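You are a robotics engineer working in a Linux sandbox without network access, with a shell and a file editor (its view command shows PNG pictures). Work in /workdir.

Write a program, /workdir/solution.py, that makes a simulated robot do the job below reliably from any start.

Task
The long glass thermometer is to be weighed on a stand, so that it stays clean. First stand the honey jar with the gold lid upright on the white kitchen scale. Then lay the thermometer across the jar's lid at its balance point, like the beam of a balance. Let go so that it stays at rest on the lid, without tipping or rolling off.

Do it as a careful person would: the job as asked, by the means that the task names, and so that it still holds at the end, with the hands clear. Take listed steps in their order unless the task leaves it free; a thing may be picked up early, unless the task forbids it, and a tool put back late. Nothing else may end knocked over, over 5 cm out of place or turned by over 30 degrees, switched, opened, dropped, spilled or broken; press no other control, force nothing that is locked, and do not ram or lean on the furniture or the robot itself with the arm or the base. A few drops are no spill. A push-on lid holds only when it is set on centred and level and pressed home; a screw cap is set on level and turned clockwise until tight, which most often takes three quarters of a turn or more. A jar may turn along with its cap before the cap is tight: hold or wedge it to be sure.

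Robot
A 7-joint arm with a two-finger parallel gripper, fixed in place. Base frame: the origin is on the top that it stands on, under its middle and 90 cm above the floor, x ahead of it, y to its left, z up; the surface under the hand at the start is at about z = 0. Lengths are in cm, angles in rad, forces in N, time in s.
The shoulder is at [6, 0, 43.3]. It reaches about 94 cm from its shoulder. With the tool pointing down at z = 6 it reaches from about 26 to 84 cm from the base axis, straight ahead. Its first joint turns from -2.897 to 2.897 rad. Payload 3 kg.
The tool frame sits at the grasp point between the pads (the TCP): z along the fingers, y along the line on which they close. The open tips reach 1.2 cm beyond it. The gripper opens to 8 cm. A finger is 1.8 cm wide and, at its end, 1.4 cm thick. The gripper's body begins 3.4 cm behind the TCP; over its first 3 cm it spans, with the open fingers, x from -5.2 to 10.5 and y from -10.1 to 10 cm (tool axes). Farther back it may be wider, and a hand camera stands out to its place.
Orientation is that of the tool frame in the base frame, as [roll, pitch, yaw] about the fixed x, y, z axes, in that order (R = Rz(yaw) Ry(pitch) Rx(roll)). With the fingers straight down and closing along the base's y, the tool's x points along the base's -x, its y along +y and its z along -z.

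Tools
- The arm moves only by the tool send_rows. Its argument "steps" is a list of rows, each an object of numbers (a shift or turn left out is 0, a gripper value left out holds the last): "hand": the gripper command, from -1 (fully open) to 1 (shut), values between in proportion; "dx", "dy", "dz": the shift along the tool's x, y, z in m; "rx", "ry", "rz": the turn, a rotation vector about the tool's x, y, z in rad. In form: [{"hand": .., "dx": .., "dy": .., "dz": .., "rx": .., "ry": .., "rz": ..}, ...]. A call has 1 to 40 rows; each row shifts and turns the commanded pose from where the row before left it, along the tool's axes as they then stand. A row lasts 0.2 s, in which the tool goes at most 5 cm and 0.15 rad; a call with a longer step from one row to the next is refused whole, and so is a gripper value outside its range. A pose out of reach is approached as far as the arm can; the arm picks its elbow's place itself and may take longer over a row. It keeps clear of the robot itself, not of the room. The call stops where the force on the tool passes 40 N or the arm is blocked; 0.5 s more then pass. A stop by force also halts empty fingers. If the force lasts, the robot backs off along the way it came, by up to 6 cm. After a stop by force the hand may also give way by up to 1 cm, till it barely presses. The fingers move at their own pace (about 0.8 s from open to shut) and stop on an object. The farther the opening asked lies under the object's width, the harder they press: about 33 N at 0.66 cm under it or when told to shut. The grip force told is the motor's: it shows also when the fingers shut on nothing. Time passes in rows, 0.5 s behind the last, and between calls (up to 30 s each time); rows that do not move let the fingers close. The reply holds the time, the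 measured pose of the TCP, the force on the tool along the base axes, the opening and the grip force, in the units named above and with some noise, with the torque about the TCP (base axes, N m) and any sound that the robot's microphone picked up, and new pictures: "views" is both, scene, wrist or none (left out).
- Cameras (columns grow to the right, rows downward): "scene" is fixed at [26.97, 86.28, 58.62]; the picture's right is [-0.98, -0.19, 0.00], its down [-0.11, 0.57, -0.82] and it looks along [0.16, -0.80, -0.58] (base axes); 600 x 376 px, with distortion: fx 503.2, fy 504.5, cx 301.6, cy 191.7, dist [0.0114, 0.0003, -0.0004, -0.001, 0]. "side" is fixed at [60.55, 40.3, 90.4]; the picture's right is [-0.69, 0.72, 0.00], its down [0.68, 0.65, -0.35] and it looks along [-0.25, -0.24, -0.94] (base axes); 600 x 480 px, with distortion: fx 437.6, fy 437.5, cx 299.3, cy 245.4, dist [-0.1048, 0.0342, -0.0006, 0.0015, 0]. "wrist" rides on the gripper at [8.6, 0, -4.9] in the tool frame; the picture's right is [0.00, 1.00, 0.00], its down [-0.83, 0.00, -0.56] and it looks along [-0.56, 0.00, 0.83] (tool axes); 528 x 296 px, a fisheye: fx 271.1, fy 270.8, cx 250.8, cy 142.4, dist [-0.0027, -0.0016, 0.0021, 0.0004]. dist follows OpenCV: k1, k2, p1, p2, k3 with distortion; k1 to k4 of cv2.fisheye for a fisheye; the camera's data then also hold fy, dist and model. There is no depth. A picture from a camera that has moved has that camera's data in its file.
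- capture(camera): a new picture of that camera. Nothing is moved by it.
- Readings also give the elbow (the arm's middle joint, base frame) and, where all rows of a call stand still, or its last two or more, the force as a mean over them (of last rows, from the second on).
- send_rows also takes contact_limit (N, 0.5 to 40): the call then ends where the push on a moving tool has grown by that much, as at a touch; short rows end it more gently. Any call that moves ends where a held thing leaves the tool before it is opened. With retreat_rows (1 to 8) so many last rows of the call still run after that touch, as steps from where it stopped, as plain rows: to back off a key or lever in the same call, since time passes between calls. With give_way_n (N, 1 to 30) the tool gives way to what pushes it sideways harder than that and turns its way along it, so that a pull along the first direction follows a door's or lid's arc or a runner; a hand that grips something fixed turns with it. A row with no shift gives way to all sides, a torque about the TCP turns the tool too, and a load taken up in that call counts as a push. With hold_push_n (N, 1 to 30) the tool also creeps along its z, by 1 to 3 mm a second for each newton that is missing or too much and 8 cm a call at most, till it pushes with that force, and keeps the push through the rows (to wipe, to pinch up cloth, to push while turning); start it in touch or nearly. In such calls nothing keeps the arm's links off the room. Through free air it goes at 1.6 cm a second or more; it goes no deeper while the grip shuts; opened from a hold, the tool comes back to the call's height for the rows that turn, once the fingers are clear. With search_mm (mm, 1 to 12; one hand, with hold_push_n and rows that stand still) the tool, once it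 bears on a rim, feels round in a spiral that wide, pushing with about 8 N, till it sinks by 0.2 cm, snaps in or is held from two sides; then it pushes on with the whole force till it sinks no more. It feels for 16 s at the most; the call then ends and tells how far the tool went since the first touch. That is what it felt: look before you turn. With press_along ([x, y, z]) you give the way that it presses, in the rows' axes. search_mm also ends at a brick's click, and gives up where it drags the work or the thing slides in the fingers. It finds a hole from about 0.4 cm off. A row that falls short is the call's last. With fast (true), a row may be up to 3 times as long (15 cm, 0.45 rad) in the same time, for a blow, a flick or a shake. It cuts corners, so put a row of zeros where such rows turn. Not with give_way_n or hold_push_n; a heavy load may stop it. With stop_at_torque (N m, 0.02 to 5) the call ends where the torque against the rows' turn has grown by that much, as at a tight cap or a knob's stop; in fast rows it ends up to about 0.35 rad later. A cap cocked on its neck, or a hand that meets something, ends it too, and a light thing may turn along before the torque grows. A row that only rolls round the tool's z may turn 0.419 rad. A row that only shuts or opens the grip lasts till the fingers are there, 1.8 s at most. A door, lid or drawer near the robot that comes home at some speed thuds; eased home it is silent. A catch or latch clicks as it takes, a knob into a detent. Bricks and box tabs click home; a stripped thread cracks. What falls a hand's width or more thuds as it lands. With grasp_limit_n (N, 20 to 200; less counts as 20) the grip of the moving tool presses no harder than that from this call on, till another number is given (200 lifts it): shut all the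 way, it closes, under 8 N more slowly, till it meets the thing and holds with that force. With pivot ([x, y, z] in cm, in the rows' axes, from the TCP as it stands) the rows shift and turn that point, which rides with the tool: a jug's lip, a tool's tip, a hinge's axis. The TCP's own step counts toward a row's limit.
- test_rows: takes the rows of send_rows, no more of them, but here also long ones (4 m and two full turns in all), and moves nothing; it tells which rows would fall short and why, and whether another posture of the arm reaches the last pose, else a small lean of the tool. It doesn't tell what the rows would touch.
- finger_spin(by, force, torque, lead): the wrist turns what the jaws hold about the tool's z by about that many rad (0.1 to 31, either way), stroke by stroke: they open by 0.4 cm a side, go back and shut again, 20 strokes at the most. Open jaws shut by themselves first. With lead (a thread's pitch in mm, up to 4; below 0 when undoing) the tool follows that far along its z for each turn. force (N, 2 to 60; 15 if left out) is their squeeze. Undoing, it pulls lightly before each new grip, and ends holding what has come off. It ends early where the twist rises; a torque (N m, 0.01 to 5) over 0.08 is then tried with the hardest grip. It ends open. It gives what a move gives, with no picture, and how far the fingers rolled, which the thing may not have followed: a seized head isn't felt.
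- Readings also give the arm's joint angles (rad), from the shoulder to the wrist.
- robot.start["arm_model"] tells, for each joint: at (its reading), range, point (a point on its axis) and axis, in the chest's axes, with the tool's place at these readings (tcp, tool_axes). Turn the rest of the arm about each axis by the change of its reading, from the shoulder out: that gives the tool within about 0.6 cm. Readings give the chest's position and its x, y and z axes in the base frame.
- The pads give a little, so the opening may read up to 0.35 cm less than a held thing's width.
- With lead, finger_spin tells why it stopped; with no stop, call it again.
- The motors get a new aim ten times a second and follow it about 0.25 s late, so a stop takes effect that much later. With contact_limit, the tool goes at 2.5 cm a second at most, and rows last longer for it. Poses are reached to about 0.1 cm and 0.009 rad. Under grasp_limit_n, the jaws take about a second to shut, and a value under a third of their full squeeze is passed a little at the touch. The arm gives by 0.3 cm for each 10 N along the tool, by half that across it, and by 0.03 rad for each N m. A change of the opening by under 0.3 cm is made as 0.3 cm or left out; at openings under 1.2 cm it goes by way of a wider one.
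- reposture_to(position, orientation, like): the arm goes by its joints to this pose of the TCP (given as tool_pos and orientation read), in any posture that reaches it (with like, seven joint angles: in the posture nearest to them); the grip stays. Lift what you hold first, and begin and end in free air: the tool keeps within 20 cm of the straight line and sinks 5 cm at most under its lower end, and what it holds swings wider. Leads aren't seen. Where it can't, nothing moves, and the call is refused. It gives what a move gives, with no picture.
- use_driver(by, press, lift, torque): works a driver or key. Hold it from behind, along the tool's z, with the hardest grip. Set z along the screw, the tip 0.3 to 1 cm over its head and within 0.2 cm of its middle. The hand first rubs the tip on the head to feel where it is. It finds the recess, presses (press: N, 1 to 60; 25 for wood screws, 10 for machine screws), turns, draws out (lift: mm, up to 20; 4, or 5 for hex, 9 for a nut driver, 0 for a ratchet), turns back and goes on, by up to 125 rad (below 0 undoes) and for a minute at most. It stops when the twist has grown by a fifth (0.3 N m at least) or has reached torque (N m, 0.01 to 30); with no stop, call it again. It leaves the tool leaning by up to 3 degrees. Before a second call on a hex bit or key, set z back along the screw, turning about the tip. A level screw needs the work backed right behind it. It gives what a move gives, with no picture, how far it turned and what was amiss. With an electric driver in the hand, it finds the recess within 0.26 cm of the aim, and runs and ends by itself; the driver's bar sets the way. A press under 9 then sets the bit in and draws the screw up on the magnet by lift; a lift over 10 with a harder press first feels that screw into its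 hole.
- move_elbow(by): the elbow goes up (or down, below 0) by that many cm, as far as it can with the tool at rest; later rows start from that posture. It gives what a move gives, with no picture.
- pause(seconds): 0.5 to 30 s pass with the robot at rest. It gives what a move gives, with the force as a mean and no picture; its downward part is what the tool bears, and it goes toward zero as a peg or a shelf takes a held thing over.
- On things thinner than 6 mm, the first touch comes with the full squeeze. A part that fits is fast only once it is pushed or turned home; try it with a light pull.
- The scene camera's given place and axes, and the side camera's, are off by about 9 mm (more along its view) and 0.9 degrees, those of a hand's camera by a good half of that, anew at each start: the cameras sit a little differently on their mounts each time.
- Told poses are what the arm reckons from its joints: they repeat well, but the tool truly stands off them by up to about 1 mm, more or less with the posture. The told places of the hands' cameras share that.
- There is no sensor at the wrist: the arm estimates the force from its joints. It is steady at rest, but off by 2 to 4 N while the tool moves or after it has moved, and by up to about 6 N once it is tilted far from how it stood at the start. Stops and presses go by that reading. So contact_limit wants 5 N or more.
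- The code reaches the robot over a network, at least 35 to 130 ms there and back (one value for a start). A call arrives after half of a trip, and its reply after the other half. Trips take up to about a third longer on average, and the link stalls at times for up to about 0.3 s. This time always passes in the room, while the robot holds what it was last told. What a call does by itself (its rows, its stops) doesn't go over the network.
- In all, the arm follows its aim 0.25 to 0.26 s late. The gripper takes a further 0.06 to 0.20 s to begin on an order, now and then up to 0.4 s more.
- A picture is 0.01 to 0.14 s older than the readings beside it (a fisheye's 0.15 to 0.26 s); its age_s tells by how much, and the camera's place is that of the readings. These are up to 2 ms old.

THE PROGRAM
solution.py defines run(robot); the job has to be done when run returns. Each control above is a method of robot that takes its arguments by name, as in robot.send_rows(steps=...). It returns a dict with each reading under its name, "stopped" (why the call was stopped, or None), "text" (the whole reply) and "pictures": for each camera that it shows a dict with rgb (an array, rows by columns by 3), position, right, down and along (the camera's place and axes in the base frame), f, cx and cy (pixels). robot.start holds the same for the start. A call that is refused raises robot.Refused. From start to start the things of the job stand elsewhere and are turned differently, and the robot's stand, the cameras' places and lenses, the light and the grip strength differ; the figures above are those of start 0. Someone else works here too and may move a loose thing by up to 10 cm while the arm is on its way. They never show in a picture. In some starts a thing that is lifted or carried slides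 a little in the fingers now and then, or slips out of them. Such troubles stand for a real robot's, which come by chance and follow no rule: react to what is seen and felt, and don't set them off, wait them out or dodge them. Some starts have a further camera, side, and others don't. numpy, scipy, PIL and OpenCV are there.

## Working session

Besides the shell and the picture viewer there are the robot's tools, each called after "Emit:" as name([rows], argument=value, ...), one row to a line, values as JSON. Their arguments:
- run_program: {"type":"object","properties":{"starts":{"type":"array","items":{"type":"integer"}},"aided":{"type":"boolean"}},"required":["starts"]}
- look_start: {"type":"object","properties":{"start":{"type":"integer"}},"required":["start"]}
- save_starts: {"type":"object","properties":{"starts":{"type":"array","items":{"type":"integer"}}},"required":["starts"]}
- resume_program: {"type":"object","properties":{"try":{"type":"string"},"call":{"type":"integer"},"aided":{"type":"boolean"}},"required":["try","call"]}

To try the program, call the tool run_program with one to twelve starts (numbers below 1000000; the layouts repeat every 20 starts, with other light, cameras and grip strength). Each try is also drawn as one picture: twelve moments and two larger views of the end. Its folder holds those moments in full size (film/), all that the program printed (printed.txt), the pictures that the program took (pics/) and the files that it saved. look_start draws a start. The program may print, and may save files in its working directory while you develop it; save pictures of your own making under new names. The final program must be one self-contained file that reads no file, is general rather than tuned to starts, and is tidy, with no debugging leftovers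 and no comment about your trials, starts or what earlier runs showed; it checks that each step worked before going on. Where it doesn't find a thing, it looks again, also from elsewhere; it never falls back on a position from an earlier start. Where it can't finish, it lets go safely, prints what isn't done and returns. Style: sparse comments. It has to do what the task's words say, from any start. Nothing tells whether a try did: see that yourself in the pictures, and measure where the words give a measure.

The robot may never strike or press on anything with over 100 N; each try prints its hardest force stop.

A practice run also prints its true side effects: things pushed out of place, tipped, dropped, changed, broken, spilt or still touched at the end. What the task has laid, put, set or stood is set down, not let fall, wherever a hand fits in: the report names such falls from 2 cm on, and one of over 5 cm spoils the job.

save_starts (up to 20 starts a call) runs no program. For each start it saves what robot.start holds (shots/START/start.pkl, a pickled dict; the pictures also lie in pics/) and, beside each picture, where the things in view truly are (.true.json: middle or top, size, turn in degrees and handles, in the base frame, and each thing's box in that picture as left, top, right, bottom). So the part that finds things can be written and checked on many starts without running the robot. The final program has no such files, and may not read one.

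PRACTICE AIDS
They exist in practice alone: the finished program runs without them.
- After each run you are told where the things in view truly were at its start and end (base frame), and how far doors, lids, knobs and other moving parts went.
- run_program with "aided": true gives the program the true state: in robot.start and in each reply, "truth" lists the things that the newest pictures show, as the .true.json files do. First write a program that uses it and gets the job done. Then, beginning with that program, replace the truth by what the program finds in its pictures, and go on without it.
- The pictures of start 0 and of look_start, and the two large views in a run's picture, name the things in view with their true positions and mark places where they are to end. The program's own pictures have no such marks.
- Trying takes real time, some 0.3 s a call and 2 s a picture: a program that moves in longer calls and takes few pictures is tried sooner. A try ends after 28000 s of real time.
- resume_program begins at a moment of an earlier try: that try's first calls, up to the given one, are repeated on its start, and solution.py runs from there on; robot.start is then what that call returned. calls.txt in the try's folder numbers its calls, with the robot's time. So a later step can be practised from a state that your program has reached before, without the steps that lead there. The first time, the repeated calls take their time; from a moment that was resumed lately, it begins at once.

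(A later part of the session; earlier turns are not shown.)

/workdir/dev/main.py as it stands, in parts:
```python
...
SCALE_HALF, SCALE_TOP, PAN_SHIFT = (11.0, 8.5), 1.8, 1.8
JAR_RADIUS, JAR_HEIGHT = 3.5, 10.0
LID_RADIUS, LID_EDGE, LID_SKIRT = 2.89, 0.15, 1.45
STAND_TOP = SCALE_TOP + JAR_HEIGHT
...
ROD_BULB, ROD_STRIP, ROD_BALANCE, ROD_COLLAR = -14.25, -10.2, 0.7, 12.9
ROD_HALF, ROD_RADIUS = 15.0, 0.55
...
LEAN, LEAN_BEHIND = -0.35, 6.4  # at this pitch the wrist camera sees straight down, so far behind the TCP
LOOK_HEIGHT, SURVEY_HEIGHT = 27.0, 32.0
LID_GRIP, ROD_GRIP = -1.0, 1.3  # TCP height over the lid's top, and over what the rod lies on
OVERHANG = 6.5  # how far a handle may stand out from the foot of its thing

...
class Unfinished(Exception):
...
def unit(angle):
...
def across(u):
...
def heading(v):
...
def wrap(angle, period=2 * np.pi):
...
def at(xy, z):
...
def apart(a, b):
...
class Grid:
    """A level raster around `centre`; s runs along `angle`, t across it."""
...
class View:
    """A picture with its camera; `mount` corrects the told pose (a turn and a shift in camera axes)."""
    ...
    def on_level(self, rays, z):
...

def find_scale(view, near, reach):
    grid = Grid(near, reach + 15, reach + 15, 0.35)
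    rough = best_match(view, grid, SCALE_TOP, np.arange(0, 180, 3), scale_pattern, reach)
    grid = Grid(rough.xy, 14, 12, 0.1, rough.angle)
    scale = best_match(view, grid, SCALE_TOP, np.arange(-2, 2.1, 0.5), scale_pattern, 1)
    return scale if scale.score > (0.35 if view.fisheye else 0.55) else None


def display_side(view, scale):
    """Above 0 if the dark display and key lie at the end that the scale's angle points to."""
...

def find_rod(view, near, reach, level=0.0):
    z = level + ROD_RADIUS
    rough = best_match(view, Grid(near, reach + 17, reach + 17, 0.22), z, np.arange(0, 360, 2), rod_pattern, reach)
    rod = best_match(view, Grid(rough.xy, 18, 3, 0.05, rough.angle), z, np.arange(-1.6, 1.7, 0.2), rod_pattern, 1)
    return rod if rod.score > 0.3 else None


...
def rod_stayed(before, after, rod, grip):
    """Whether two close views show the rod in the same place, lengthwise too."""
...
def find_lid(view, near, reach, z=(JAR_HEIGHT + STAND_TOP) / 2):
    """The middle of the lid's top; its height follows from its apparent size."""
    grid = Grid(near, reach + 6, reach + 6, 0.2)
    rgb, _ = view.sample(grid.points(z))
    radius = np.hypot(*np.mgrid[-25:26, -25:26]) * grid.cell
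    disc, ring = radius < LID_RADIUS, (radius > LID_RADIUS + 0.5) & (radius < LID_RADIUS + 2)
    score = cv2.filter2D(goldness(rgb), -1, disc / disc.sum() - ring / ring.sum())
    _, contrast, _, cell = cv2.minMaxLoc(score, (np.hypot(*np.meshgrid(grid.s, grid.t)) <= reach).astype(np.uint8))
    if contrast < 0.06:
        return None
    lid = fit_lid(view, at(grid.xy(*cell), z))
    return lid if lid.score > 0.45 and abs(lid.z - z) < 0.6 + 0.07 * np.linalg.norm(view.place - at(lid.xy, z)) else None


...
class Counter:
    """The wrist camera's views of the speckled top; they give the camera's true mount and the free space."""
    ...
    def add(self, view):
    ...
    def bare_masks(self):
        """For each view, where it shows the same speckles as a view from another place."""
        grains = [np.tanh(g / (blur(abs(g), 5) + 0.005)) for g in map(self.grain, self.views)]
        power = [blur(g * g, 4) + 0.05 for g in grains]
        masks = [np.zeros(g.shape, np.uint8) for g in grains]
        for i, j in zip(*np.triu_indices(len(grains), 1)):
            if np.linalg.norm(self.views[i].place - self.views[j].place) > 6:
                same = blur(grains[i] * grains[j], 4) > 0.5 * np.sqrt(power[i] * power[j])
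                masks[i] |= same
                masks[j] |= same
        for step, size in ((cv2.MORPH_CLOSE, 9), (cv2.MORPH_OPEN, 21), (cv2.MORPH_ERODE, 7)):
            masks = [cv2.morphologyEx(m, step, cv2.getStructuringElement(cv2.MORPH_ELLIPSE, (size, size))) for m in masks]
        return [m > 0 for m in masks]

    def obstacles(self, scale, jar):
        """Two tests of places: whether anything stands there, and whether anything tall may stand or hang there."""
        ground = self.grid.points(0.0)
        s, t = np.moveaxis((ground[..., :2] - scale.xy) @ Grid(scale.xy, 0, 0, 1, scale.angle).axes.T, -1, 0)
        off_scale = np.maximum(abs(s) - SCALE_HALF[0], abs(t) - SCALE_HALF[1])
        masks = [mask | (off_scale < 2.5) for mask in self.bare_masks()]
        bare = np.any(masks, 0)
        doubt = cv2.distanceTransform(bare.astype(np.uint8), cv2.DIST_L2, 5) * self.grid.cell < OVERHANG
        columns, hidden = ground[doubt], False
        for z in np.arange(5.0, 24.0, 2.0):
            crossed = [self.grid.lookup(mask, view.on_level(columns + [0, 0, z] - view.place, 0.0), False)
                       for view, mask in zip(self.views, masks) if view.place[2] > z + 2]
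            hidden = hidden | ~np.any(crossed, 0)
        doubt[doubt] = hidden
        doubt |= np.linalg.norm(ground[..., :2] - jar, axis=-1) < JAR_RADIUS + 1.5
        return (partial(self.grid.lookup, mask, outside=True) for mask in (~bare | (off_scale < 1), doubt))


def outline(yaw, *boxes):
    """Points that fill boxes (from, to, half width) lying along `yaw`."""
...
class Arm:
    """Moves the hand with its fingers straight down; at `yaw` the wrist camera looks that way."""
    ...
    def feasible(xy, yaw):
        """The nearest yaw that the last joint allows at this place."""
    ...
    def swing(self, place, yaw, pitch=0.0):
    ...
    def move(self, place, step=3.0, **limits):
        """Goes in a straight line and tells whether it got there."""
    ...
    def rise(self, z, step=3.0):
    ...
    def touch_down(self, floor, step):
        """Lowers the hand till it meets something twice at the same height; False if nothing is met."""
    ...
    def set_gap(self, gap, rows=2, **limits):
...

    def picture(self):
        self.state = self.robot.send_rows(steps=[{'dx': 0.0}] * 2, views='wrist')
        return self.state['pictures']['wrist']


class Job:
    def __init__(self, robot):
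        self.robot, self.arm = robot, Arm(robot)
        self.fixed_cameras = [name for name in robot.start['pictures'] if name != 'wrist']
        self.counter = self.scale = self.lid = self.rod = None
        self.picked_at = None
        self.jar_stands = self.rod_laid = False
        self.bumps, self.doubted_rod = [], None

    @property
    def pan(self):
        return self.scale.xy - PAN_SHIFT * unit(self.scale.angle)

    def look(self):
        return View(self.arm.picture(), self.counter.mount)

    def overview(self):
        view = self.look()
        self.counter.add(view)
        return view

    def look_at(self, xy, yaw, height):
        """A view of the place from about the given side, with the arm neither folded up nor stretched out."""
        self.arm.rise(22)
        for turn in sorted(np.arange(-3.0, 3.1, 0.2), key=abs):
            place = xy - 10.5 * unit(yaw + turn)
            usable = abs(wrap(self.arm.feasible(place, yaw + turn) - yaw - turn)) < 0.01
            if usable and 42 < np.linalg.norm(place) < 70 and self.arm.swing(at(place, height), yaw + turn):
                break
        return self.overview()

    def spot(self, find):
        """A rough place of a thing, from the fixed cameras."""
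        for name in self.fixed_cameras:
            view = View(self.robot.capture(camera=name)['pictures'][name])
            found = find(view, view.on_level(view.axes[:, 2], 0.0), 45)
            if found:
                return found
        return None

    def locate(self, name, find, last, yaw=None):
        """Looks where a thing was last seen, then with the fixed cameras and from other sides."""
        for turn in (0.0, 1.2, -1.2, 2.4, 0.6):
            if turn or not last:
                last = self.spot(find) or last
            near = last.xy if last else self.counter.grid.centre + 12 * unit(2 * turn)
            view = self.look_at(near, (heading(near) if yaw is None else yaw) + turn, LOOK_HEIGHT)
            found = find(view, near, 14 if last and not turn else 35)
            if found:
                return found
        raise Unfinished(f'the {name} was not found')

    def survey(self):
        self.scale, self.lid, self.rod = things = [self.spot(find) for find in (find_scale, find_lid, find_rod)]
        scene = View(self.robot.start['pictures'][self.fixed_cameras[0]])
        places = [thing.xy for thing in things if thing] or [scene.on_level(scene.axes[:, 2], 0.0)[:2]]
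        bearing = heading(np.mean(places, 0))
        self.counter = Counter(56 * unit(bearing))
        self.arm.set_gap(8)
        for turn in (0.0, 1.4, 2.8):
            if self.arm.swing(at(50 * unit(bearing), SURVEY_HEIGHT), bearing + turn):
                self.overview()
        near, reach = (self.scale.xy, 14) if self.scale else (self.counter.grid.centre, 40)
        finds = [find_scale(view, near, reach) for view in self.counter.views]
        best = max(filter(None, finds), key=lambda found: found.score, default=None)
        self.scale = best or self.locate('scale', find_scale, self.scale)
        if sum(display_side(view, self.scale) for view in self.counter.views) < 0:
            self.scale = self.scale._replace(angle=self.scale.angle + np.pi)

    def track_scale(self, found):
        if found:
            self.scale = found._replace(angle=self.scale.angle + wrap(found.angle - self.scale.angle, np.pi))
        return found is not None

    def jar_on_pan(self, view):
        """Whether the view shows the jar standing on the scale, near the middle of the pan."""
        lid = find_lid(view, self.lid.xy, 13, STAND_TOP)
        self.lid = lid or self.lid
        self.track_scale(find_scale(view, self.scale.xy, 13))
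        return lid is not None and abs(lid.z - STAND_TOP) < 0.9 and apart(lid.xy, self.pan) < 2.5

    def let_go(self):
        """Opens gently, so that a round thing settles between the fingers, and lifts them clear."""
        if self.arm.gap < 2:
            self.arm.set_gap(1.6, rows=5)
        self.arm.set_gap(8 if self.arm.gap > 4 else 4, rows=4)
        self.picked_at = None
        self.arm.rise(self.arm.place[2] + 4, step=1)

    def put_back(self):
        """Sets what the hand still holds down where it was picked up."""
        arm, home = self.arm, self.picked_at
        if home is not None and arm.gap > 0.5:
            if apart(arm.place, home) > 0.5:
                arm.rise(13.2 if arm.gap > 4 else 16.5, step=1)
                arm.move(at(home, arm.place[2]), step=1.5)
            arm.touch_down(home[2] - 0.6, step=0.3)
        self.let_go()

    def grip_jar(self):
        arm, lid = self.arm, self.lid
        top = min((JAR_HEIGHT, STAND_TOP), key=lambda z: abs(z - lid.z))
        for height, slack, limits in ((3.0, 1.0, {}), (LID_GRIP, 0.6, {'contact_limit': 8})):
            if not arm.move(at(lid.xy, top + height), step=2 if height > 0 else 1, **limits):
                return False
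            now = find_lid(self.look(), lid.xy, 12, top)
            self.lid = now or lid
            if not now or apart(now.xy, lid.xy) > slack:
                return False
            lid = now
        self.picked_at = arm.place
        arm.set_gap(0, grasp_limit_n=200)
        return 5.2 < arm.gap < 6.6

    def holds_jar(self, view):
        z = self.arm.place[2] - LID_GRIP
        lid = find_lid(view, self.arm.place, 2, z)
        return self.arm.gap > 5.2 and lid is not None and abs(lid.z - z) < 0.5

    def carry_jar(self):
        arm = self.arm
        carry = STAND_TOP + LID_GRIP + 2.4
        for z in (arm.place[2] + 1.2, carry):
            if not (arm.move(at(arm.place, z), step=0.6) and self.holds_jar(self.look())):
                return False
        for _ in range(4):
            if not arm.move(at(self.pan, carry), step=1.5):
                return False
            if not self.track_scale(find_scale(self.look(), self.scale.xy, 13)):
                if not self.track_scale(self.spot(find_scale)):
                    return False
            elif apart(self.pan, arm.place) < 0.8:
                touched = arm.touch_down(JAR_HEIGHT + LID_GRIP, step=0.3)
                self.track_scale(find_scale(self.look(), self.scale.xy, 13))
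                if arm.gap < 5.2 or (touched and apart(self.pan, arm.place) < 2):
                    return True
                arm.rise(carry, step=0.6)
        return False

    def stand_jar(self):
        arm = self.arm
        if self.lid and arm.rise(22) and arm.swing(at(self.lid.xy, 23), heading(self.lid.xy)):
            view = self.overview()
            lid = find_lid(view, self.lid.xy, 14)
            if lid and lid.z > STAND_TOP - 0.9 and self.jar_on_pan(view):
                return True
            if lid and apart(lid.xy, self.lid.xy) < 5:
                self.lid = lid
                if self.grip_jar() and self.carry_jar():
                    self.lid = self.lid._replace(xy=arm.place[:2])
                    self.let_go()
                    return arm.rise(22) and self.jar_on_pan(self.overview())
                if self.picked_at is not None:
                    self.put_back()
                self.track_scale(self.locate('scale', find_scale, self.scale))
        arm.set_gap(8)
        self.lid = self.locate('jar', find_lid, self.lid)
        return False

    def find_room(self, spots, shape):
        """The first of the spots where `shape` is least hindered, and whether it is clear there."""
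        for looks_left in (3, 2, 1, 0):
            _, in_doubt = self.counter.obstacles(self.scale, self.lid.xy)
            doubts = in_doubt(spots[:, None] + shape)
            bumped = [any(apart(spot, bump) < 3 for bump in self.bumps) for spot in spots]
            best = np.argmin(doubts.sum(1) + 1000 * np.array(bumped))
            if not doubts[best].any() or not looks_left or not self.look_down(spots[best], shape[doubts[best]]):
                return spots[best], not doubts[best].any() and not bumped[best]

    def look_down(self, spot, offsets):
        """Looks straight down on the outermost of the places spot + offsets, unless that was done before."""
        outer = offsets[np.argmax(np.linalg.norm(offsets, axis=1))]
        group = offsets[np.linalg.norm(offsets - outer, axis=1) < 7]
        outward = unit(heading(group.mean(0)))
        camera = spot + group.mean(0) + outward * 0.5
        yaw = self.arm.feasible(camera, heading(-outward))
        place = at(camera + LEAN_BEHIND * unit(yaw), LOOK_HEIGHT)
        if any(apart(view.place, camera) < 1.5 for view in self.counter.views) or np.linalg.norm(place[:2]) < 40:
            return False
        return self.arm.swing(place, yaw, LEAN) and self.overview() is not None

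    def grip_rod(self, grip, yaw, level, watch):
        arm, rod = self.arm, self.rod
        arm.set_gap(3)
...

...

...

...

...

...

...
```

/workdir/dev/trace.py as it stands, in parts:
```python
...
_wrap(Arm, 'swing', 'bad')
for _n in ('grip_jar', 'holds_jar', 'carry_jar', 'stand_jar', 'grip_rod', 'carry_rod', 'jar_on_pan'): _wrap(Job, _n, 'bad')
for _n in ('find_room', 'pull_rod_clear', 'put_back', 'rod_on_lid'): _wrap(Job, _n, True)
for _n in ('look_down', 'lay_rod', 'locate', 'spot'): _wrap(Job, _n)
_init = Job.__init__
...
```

```bash
cd /workdir/dev && cp main.py main_v1.py && python3 - <<'EOF'
src=open('main.py').read()
head=src[:src.index('class Job:')]

def rep(a,b):
    global head
    assert head.count(a)==1,a
    head=head.replace(a,b)

rep("""OVERHANG = 6.5""","""JAR_CARRY, ROD_CARRY = STAND_TOP + LID_GRIP + 2.4, STAND_TOP + ROD_GRIP + 3.5
OVERHANG = 6.5""")
rep("""def find_scale(view, near, reach):""","""def find_scale(view, near, reach, least=0.5):""")
rep("""    return scale if scale.score > (0.35 if view.fisheye else 0.55) else None
""","""    return scale if scale.score > least else None


def off_scale(scale, xy):
    \"\"\"How far places lie outside the scale's outline; below 0 on it.\"\"\"
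    s, t = (abs((xy - scale.xy) @ u) for u in (unit(scale.angle), across(unit(scale.angle))))
    return np.maximum(s - SCALE_HALF[0], t - SCALE_HALF[1])
""")
rep("""def find_rod(view, near, reach, level=0.0):""","""def find_rod(view, near, reach, level=0.0, least=0.4):""")
rep("""    return rod if rod.score > 0.3 else None
""","""    return rod if rod.score > least else None


def balance_point(rod):
    return rod.xy + ROD_BALANCE * unit(rod.angle)


def outward_along(rod):
    return heading(rod.xy) + wrap(rod.angle - heading(rod.xy), np.pi)
""")
rep("""    return lid if lid.score > 0.45 and abs(lid.z - z) < 0.6 + 0.07 * np.linalg.norm(view.place - at(lid.xy, z)) else None
""","""    slack = 0.6 + 0.07 * np.linalg.norm(view.place - at(lid.xy, z))
    return lid if lid.score > 0.45 and abs(lid.z - z) < slack else None
""")
rep("""            masks = [cv2.morphologyEx(m, step, cv2.getStructuringElement(cv2.MORPH_ELLIPSE, (size, size))) for m in masks]
        return [m > 0 for m in masks]
""","""            disc = cv2.getStructuringElement(cv2.MORPH_ELLIPSE, (size, size))
            masks = [cv2.morphologyEx(mask, step, disc) for mask in masks]
        return [mask > 0 for mask in masks]
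""")
rep("""        s, t = np.moveaxis((ground[..., :2] - scale.xy) @ Grid(scale.xy, 0, 0, 1, scale.angle).axes.T, -1, 0)
        off_scale = np.maximum(abs(s) - SCALE_HALF[0], abs(t) - SCALE_HALF[1])
        masks = [mask | (off_scale < 2.5) for mask in self.bare_masks()]
""","""        margin = off_scale(scale, ground[..., :2])
        masks = [mask | (margin < 2.5) for mask in self.bare_masks()]
""")
rep("""(~bare | (off_scale < 1), doubt)""","""(~bare | (margin < 1), doubt)""")
rep("""    def picture(self):
""","""    def wait(self, seconds):
        self.state = self.robot.pause(seconds=seconds)

    def picture(self):
""")

job='''class Job:
    def __init__(self, robot):
        self.robot, self.arm = robot, Arm(robot)
        self.fixed_cameras = [name for name in robot.start['pictures'] if name != 'wrist']
        self.counter = self.scale = self.lid = self.rod = None
        self.picked_at = None
        self.jar_stands = False
        self.bumps, self.doubts = [], {}

    @property
    def pan(self):
        return self.scale.xy - PAN_SHIFT * unit(self.scale.angle)

    def look(self):
        return View(self.arm.picture(), self.counter.mount)

    def overview(self):
        view = self.look()
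        self.counter.add(view)
        return view

    def look_at(self, xy, yaw, height):
        """A view of the place from about the given side, with the arm neither folded up nor stretched out."""
        self.arm.rise(22)
        for turn in sorted(np.arange(-3.0, 3.1, 0.2), key=abs):
            place = xy - 10.5 * unit(yaw + turn)
            usable = abs(wrap(self.arm.feasible(place, yaw + turn) - yaw - turn)) < 0.01
            if usable and 42 < np.linalg.norm(place) < 70 and self.arm.swing(at(place, height), yaw + turn):
                break
        return self.overview()

    def spot(self, find):
        """A rough place of a thing, from the fixed cameras."""
        for name in self.fixed_cameras:
            view = View(self.robot.capture(camera=name)['pictures'][name])
            found = find(view, view.on_level(view.axes[:, 2], 0.0), 45)
            if found:
                return found
        return None

    def locate(self, name, find, last, side=None):
        """Looks where a thing was last seen, then with the fixed cameras and from other sides."""
        for turn in (0.0, 1.2, -1.2, 2.4, 0.6):
            if turn or not last:
                last = self.spot(find) or last
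            near = last.xy if last else self.counter.grid.centre + 12 * unit(2 * turn)
            yaw = side(last) if last and side else heading(near)
            found = find(self.look_at(near, yaw + turn, LOOK_HEIGHT), near, 14 if last and not turn else 35)
            if found:
                return found
        raise Unfinished(f'the {name} was not found')

    def survey(self):
        self.scale, self.lid, self.rod = things = [self.spot(find) for find in (find_scale, find_lid, find_rod)]
        scene = View(self.robot.start['pictures']['scene'])
        places = [thing.xy for thing in things if thing] or [scene.on_level(scene.axes[:, 2], 0.0)[:2]]
        bearing = heading(np.mean(places, 0))
        self.counter = Counter(56 * unit(bearing))
        self.arm.set_gap(8)
        for turn in (0.0, 1.4, 2.8):
            if self.arm.swing(at(50 * unit(bearing), SURVEY_HEIGHT), bearing + turn):
                self.overview()
        near, reach = (self.scale.xy, 14) if self.scale else (self.counter.grid.centre, 40)
        finds = [find_scale(view, near, reach) for view in self.counter.views]
        best = max(filter(None, finds), key=lambda found: found.score, default=None)
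        self.scale = best or self.locate('scale', find_scale, self.scale)
        if sum(display_side(view, self.scale) for view in self.counter.views) < 0:
            self.scale = self.scale._replace(angle=self.scale.angle + np.pi)

    def adopt_scale(self, found):
        if found:
            self.scale = found._replace(angle=self.scale.angle + wrap(found.angle - self.scale.angle, np.pi))
        return found is not None

    def track_scale(self, view):
        return self.adopt_scale(find_scale(view, self.scale.xy, 13, least=0.35))

    def jar_on_pan(self, view):
        """Whether the view shows the jar standing on the scale, near the middle of the pan."""
        lid = find_lid(view, self.lid.xy, 13, STAND_TOP)
        self.lid = lid or self.lid
        self.track_scale(view)
        return lid is not None and abs(lid.z - STAND_TOP) < 0.9 and apart(lid.xy, self.pan) < 2.5

    def let_go(self):
        """Opens gently, so that a round thing settles between the fingers, and lifts them clear."""
        if self.arm.gap < 2:
            self.arm.set_gap(1.6, rows=5)
        self.arm.set_gap(8 if self.arm.gap > 4 else 4, rows=4)
        self.picked_at = None
        self.arm.rise(self.arm.place[2] + 4, step=1)

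    def put_back(self):
        """Sets what the hand still holds down where it was picked up, and lets go."""
        arm, home = self.arm, self.picked_at
        arm.wait(1)
        if home is not None and arm.gap > 0.5:
            if apart(arm.place, home) > 0.5:
                arm.rise(JAR_CARRY if arm.gap > 4 else ROD_CARRY, step=1)
                arm.move(at(home, arm.place[2]), step=1.5)
            arm.touch_down(home[2] - 0.6, step=0.3)
        self.let_go()

    def grip_jar(self, yaw):
        arm = self.arm
        arm.set_gap(8)
        if not arm.swing(at(self.lid.xy, 23), yaw):
            return False
        for height, step, slack in ((3.5, 2, 1.5), (LID_GRIP, 1, 0.6)):
            aim = self.lid
            if not arm.move(at(aim.xy, aim.z + height), step, contact_limit=7):
                return False
            now = find_lid(self.look(), aim.xy, 12, aim.z)
            self.lid = now or aim
            if not now or apart(now.xy, aim.xy) > slack:
                return False
        self.picked_at = arm.place
        arm.set_gap(0, grasp_limit_n=200)
        return 5.2 < arm.gap < 6.6

    def holds_jar(self):
        z = self.arm.place[2] - LID_GRIP
        lid = find_lid(self.look(), self.arm.place, 2, z)
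        return self.arm.gap > 5.2 and lid is not None and abs(lid.z - z) < 0.5

    def carry_jar(self):
        """Tells whether the jar was set down on the pan."""
        arm = self.arm
        for z in (arm.place[2] + 1.2, JAR_CARRY):
            if not (arm.move(at(arm.place, z), step=0.6) and self.holds_jar()):
                return False
        for _ in range(4):
            if not arm.move(at(self.pan, JAR_CARRY), step=1.5):
                return False
            if not self.track_scale(self.look()):
                if not self.adopt_scale(self.spot(find_scale)):
                    return False
            elif apart(self.pan, arm.place) < 0.8:
                touched = arm.touch_down(JAR_HEIGHT + LID_GRIP, step=0.3)
                self.track_scale(self.look())
                if touched and apart(self.pan, arm.place) < 2:
                    return True
                if arm.gap < 5.2 or not arm.rise(JAR_CARRY, step=0.6):
                    return False
        return False

    def stand_jar(self):
        for turn in (0.0, 0.0, 0.0, 0.7, -0.7, 0.0, 1.4, 0.0):
            self.lid = self.locate('jar', find_lid, self.lid)
            self.jar_stands = self.jar_on_pan(self.counter.views[-1])
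            if self.jar_stands:
                return
            if self.grip_jar(heading(self.lid.xy) + turn) and self.carry_jar():
                self.let_go()
            else:
                self.put_back()
            self.lid = self.lid._replace(xy=self.arm.place[:2])
            if turn:
                self.adopt_scale(self.locate('scale', find_scale, self.scale))
        raise Unfinished('the jar could not be set on the pan')

    def find_room(self, spots, shape):
        """The first of the spots where `shape` is least hindered, and whether it is clear there."""
        for looks_left in (3, 2, 1, 0):
            _, in_doubt = self.counter.obstacles(self.scale, self.lid.xy)
            doubts = in_doubt(spots[:, None] + shape)
            bumped = [any(apart(spot, bump) < 3 for bump in self.bumps) for spot in spots]
            best = np.argmin(doubts.sum(1) + 1000 * np.array(bumped))
            if not doubts[best].any() or not looks_left or not self.look_down(spots[best], shape[doubts[best]]):
                return spots[best], not doubts[best].any() and not bumped[best]

    def look_down(self, spot, offsets):
        """Looks straight down on the outermost of the places spot + offsets, unless that was done before."""
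        outer = offsets[np.argmax(np.linalg.norm(offsets, axis=1))]
        group = offsets[np.linalg.norm(offsets - outer, axis=1) < 7]
        outward = unit(heading(group.mean(0)))
        camera = spot + group.mean(0) + outward * 0.5
        yaw = self.arm.feasible(camera, heading(-outward))
        place = at(camera + LEAN_BEHIND * unit(yaw), LOOK_HEIGHT)
        if any(apart(view.place, camera) < 1.5 for view in self.counter.views) or np.linalg.norm(place[:2]) < 40:
            return False
        return self.arm.swing(place, yaw, LEAN) and self.overview() is not None

    def lower_to_rod(self, grip, height, step):
        level = self.rod.z - ROD_RADIUS
        arrived = self.arm.move(at(grip, level + height), step, contact_limit=6)
        if not arrived and self.arm.place[2] > level + 2.8:
            self.bumps.append(grip)
        return arrived or self.arm.place[2] < level + ROD_GRIP + 0.3

    def new_doubt(self, check):
        """False if this check failed before and a fresh look then showed the rod in the same place."""
        last, self.doubts[check] = self.doubts.get(check), self.rod.xy
        return last is None or apart(last, self.rod.xy) > 0.5

    def grip_rod(self, grip, watch):
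        """With `watch`, it makes sure on the way down that the rod has not been moved."""
        arm, rod = self.arm, self.rod
        arm.set_gap(3)
        if not (arm.swing(at(grip, LOOK_HEIGHT), outward_along(rod)) and self.lower_to_rod(grip, 8.5, step=1.5)):
            return False
        if watch:
            above = self.look()
            now = find_rod(above, rod.xy, 12, least=0.3)
            if now and apart(now.xy, rod.xy) < 1.5 and abs(wrap(now.angle - rod.angle)) < 0.05:
                side = across(unit(now.angle))
                grip = grip + side * ((now.xy - grip) @ side)
            elif self.new_doubt('above'):
                return False
        if not self.lower_to_rod(grip, ROD_GRIP, step=0.5):
            return False
        if watch and not rod_stayed(above, self.look(), rod, grip) and self.new_doubt('between the fingers'):
            return False
        self.picked_at = arm.place
        arm.set_gap(0, grasp_limit_n=20)
        return self.holds_rod()

    def holds_rod(self):
        return 0.6 < self.arm.gap < 1.5

    def pull_rod_clear(self, grip, hand, stem):
        """Draws the gripped rod over the counter to where the hand has room over its balance point."""
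        arm, balance = self.arm, balance_point(self.rod)
        taken, in_doubt = self.counter.obstacles(self.scale, self.lid.xy)
        shifts = np.array([r * unit(a) for r in range(3, 14) for a in np.linspace(0, 2 * np.pi, 24, endpoint=False)])
        cost = in_doubt(balance + shifts[:, None] + np.r_[hand, stem]).sum(1) + 0.1 * np.hypot(*shifts.T)
        for part in (0.33, 0.67, 1.0):
            way = part * shifts[:, None]
            cost += in_doubt(grip + way + hand).sum(1) + 5 * taken(balance + way + stem).sum(1)
        start = arm.place
        if arm.move(start + [0, 0, 0.3]):
            arm.move(arm.place + at(shifts[np.argmin(cost)], 0), step=0.5, contact_limit=7)
        self.rod = self.rod._replace(xy=self.rod.xy + arm.place[:2] - start[:2])
        arm.touch_down(ROD_GRIP, step=0.3)

    def carry_rod(self, offset):
        """Tells whether the rod, held `offset` from its balance point, was set down across the lid."""
        arm = self.arm
        for z, step in ((arm.place[2] + 1.5, 0.5), (ROD_CARRY, 2)):
            if not (arm.move(at(arm.place, z), step) and self.holds_rod()):
                return False
        for _ in range(4):
            if not (arm.move(at(self.lid.xy + offset, ROD_CARRY), step=2) and self.holds_rod()):
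                return False
            self.jar_stands = self.jar_on_pan(self.look())
            if not self.jar_stands:
                return False
            if apart(self.lid.xy + offset, arm.place) < 1:
                arm.move(at(self.lid.xy + offset, STAND_TOP + ROD_GRIP + 1.2), step=1)
                touched = arm.touch_down(STAND_TOP + ROD_GRIP - 0.8, step=0.1)
                lid = find_lid(self.look(), self.lid.xy, 5, STAND_TOP)
                if touched and lid and apart(lid.xy, self.lid.xy) < 0.8:
                    return True
                arm.rise(ROD_CARRY, step=1)
        return False

    def lay_rod(self, grip, watch):
        if self.grip_rod(grip, watch) and self.carry_rod(grip - balance_point(self.rod)):
            self.let_go()
        else:
            self.put_back()

    def fetch_rod(self):
        """Lays the rod on the lid or, where the hand has no room to take it, pulls it clear first."""
        self.arm.set_gap(8)
        self.rod = self.locate('thermometer', find_rod, self.rod, outward_along)
        if off_scale(self.scale, balance_point(self.rod)) < 0:
            self.rod = find_rod(self.counter.views[-1], self.rod.xy, 4, SCALE_TOP) or self.rod
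        yaw, balance = outward_along(self.rod), balance_point(self.rod)
        hand, stem = outline(yaw, (-3.3, 3.3, 10.5), (-11, 5.2, 3)), outline(yaw, (-ROD_HALF, ROD_HALF, 0.5))
        spots = balance + np.outer(sorted(np.arange(-13, 13.1, 0.5), key=abs), unit(yaw))
        grip, clear = self.find_room(spots[:7], np.r_[hand, stem])
        if not clear:
            grip, _ = self.find_room(spots, hand)
        if apart(grip, balance) < 1.6:
            self.lay_rod(grip, watch=self.rod.z < SCALE_TOP)
            return
        if self.grip_rod(grip, watch=False):
            self.pull_rod_clear(grip, hand, stem)
        self.let_go()

    def rod_on_lid(self):
        """The rod, if it is seen lying still on the lid."""
        for turn in (0.0, np.pi):
            view = self.look_at(self.lid.xy, heading(self.lid.xy) + turn, SURVEY_HEIGHT)
            self.jar_on_pan(view)
            first = find_rod(view, self.lid.xy, 5, STAND_TOP)
            for _ in range(3 if first else 0):
                self.arm.wait(3)
                second = find_rod(self.look(), self.lid.xy, 5, STAND_TOP)
                if second and apart(first.xy, second.xy) < 0.25:
                    return second
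                first = second or first
        return None

    def work(self):
        self.survey()
        for _ in range(12):
            if not self.jar_stands:
                self.stand_jar()
            rod = self.rod_on_lid() if apart(self.arm.place, self.lid.xy) < 4 else None
            if not rod:
                self.fetch_rod()
            elif apart(balance_point(rod), self.lid.xy) < 1.2:
                return
            else:
                self.rod = rod
                self.lay_rod(balance_point(rod), watch=False)
        raise Unfinished('too many attempts failed')


def run(robot):
    job = Job(robot)
    try:
        job.work()
        print('Done: the jar stands on the scale and the thermometer rests on its lid.')
    except (Unfinished, robot.Refused) as reason:
        left = 'the thermometer is not balanced on the lid'
        print(f"Not done ({reason}): {left if job.jar_stands else 'the jar is not on the scale and ' + left}.")
    finally:
        if job.picked_at is not None:
            job.put_back()
        job.arm.rise(22)
'''
open('main.py','w').write(head+job)
EOF
awk 'length>120{print FILENAME": "FNR}' main.py; python3 -c "import main"
```

```text
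(no output)
```

```bash
cd /workdir/dev && python3 - <<'EOF'
s=open('main.py').read()
def rep(a,b):
    global s
    assert s.count(a)==1,a
    s=s.replace(a,b)
rep("least=0.5)","least=0.55)")
rep("""                self.let_go()
            else:
                self.put_back()
            self.lid = self.lid._replace(xy=self.arm.place[:2])
            if turn:
                self.adopt_scale(self.locate('scale', find_scale, self.scale))
""","""                self.let_go()
                self.lid = self.lid._replace(xy=self.pan)
            else:
                self.put_back()
                self.lid = self.lid._replace(xy=self.arm.place[:2])
                self.adopt_scale(self.locate('scale', find_scale, self.scale))
""")
rep("""    def lay_rod(self, grip, watch):
        if self.grip_rod(grip, watch) and self.carry_rod(grip - balance_point(self.rod)):
            self.let_go()
        else:
            self.put_back()
""","""    def lay_rod(self, grip, watch):
        \"\"\"Tells whether the rod left the hand over the lid.\"\"\"
        if self.grip_rod(grip, watch) and self.carry_rod(grip - balance_point(self.rod)):
            self.let_go()
        else:
            self.put_back()
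        self.rod = self.rod._replace(xy=self.arm.place[:2])
        return apart(self.rod.xy, self.lid.xy) < LID_RADIUS + 1.6
""")
rep("""            self.lay_rod(grip, watch=self.rod.z < SCALE_TOP)
            return
""","""            return self.lay_rod(grip, watch=self.rod.z < SCALE_TOP)
""")
rep("""            self.pull_rod_clear(grip, hand, stem)
        self.let_go()
""","""            self.pull_rod_clear(grip, hand, stem)
        self.let_go()
        return False
""")
rep("""        self.survey()
        for _ in range(12):
            if not self.jar_stands:
                self.stand_jar()
            rod = self.rod_on_lid() if apart(self.arm.place, self.lid.xy) < 4 else None
            if not rod:
                self.fetch_rod()
""","""        self.survey()
        laid = False
        for _ in range(12):
            if not self.jar_stands:
                self.stand_jar()
            rod = self.rod_on_lid() if laid else None
            if not rod:
                laid = self.fetch_rod()
""")
open('main.py','w').write(s)
t=open('trace.py').read()
t=t.replace("('grip_jar', 'holds_jar', 'carry_jar', 'stand_jar', 'grip_rod', 'carry_rod', 'jar_on_pan')","('grip_jar', 'holds_jar', 'carry_jar', 'grip_rod', 'carry_rod')")
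t=t.replace("('find_room', 'pull_rod_clear', 'put_back', 'rod_on_lid')","('pull_rod_clear', 'rod_on_lid', 'new_doubt')")
t=t.replace("('look_down', 'lay_rod', 'locate', 'spot')","('look_down', 'lay_rod', 'locate', 'spot', 'find_room', 'put_back', 'jar_on_pan', 'stand_jar', 'fetch_rod')")
open('trace.py','w').write(t)
EOF
cat main.py trace.py > ../solution.py; python3 -c "import main"
```

```text
(no output)
```

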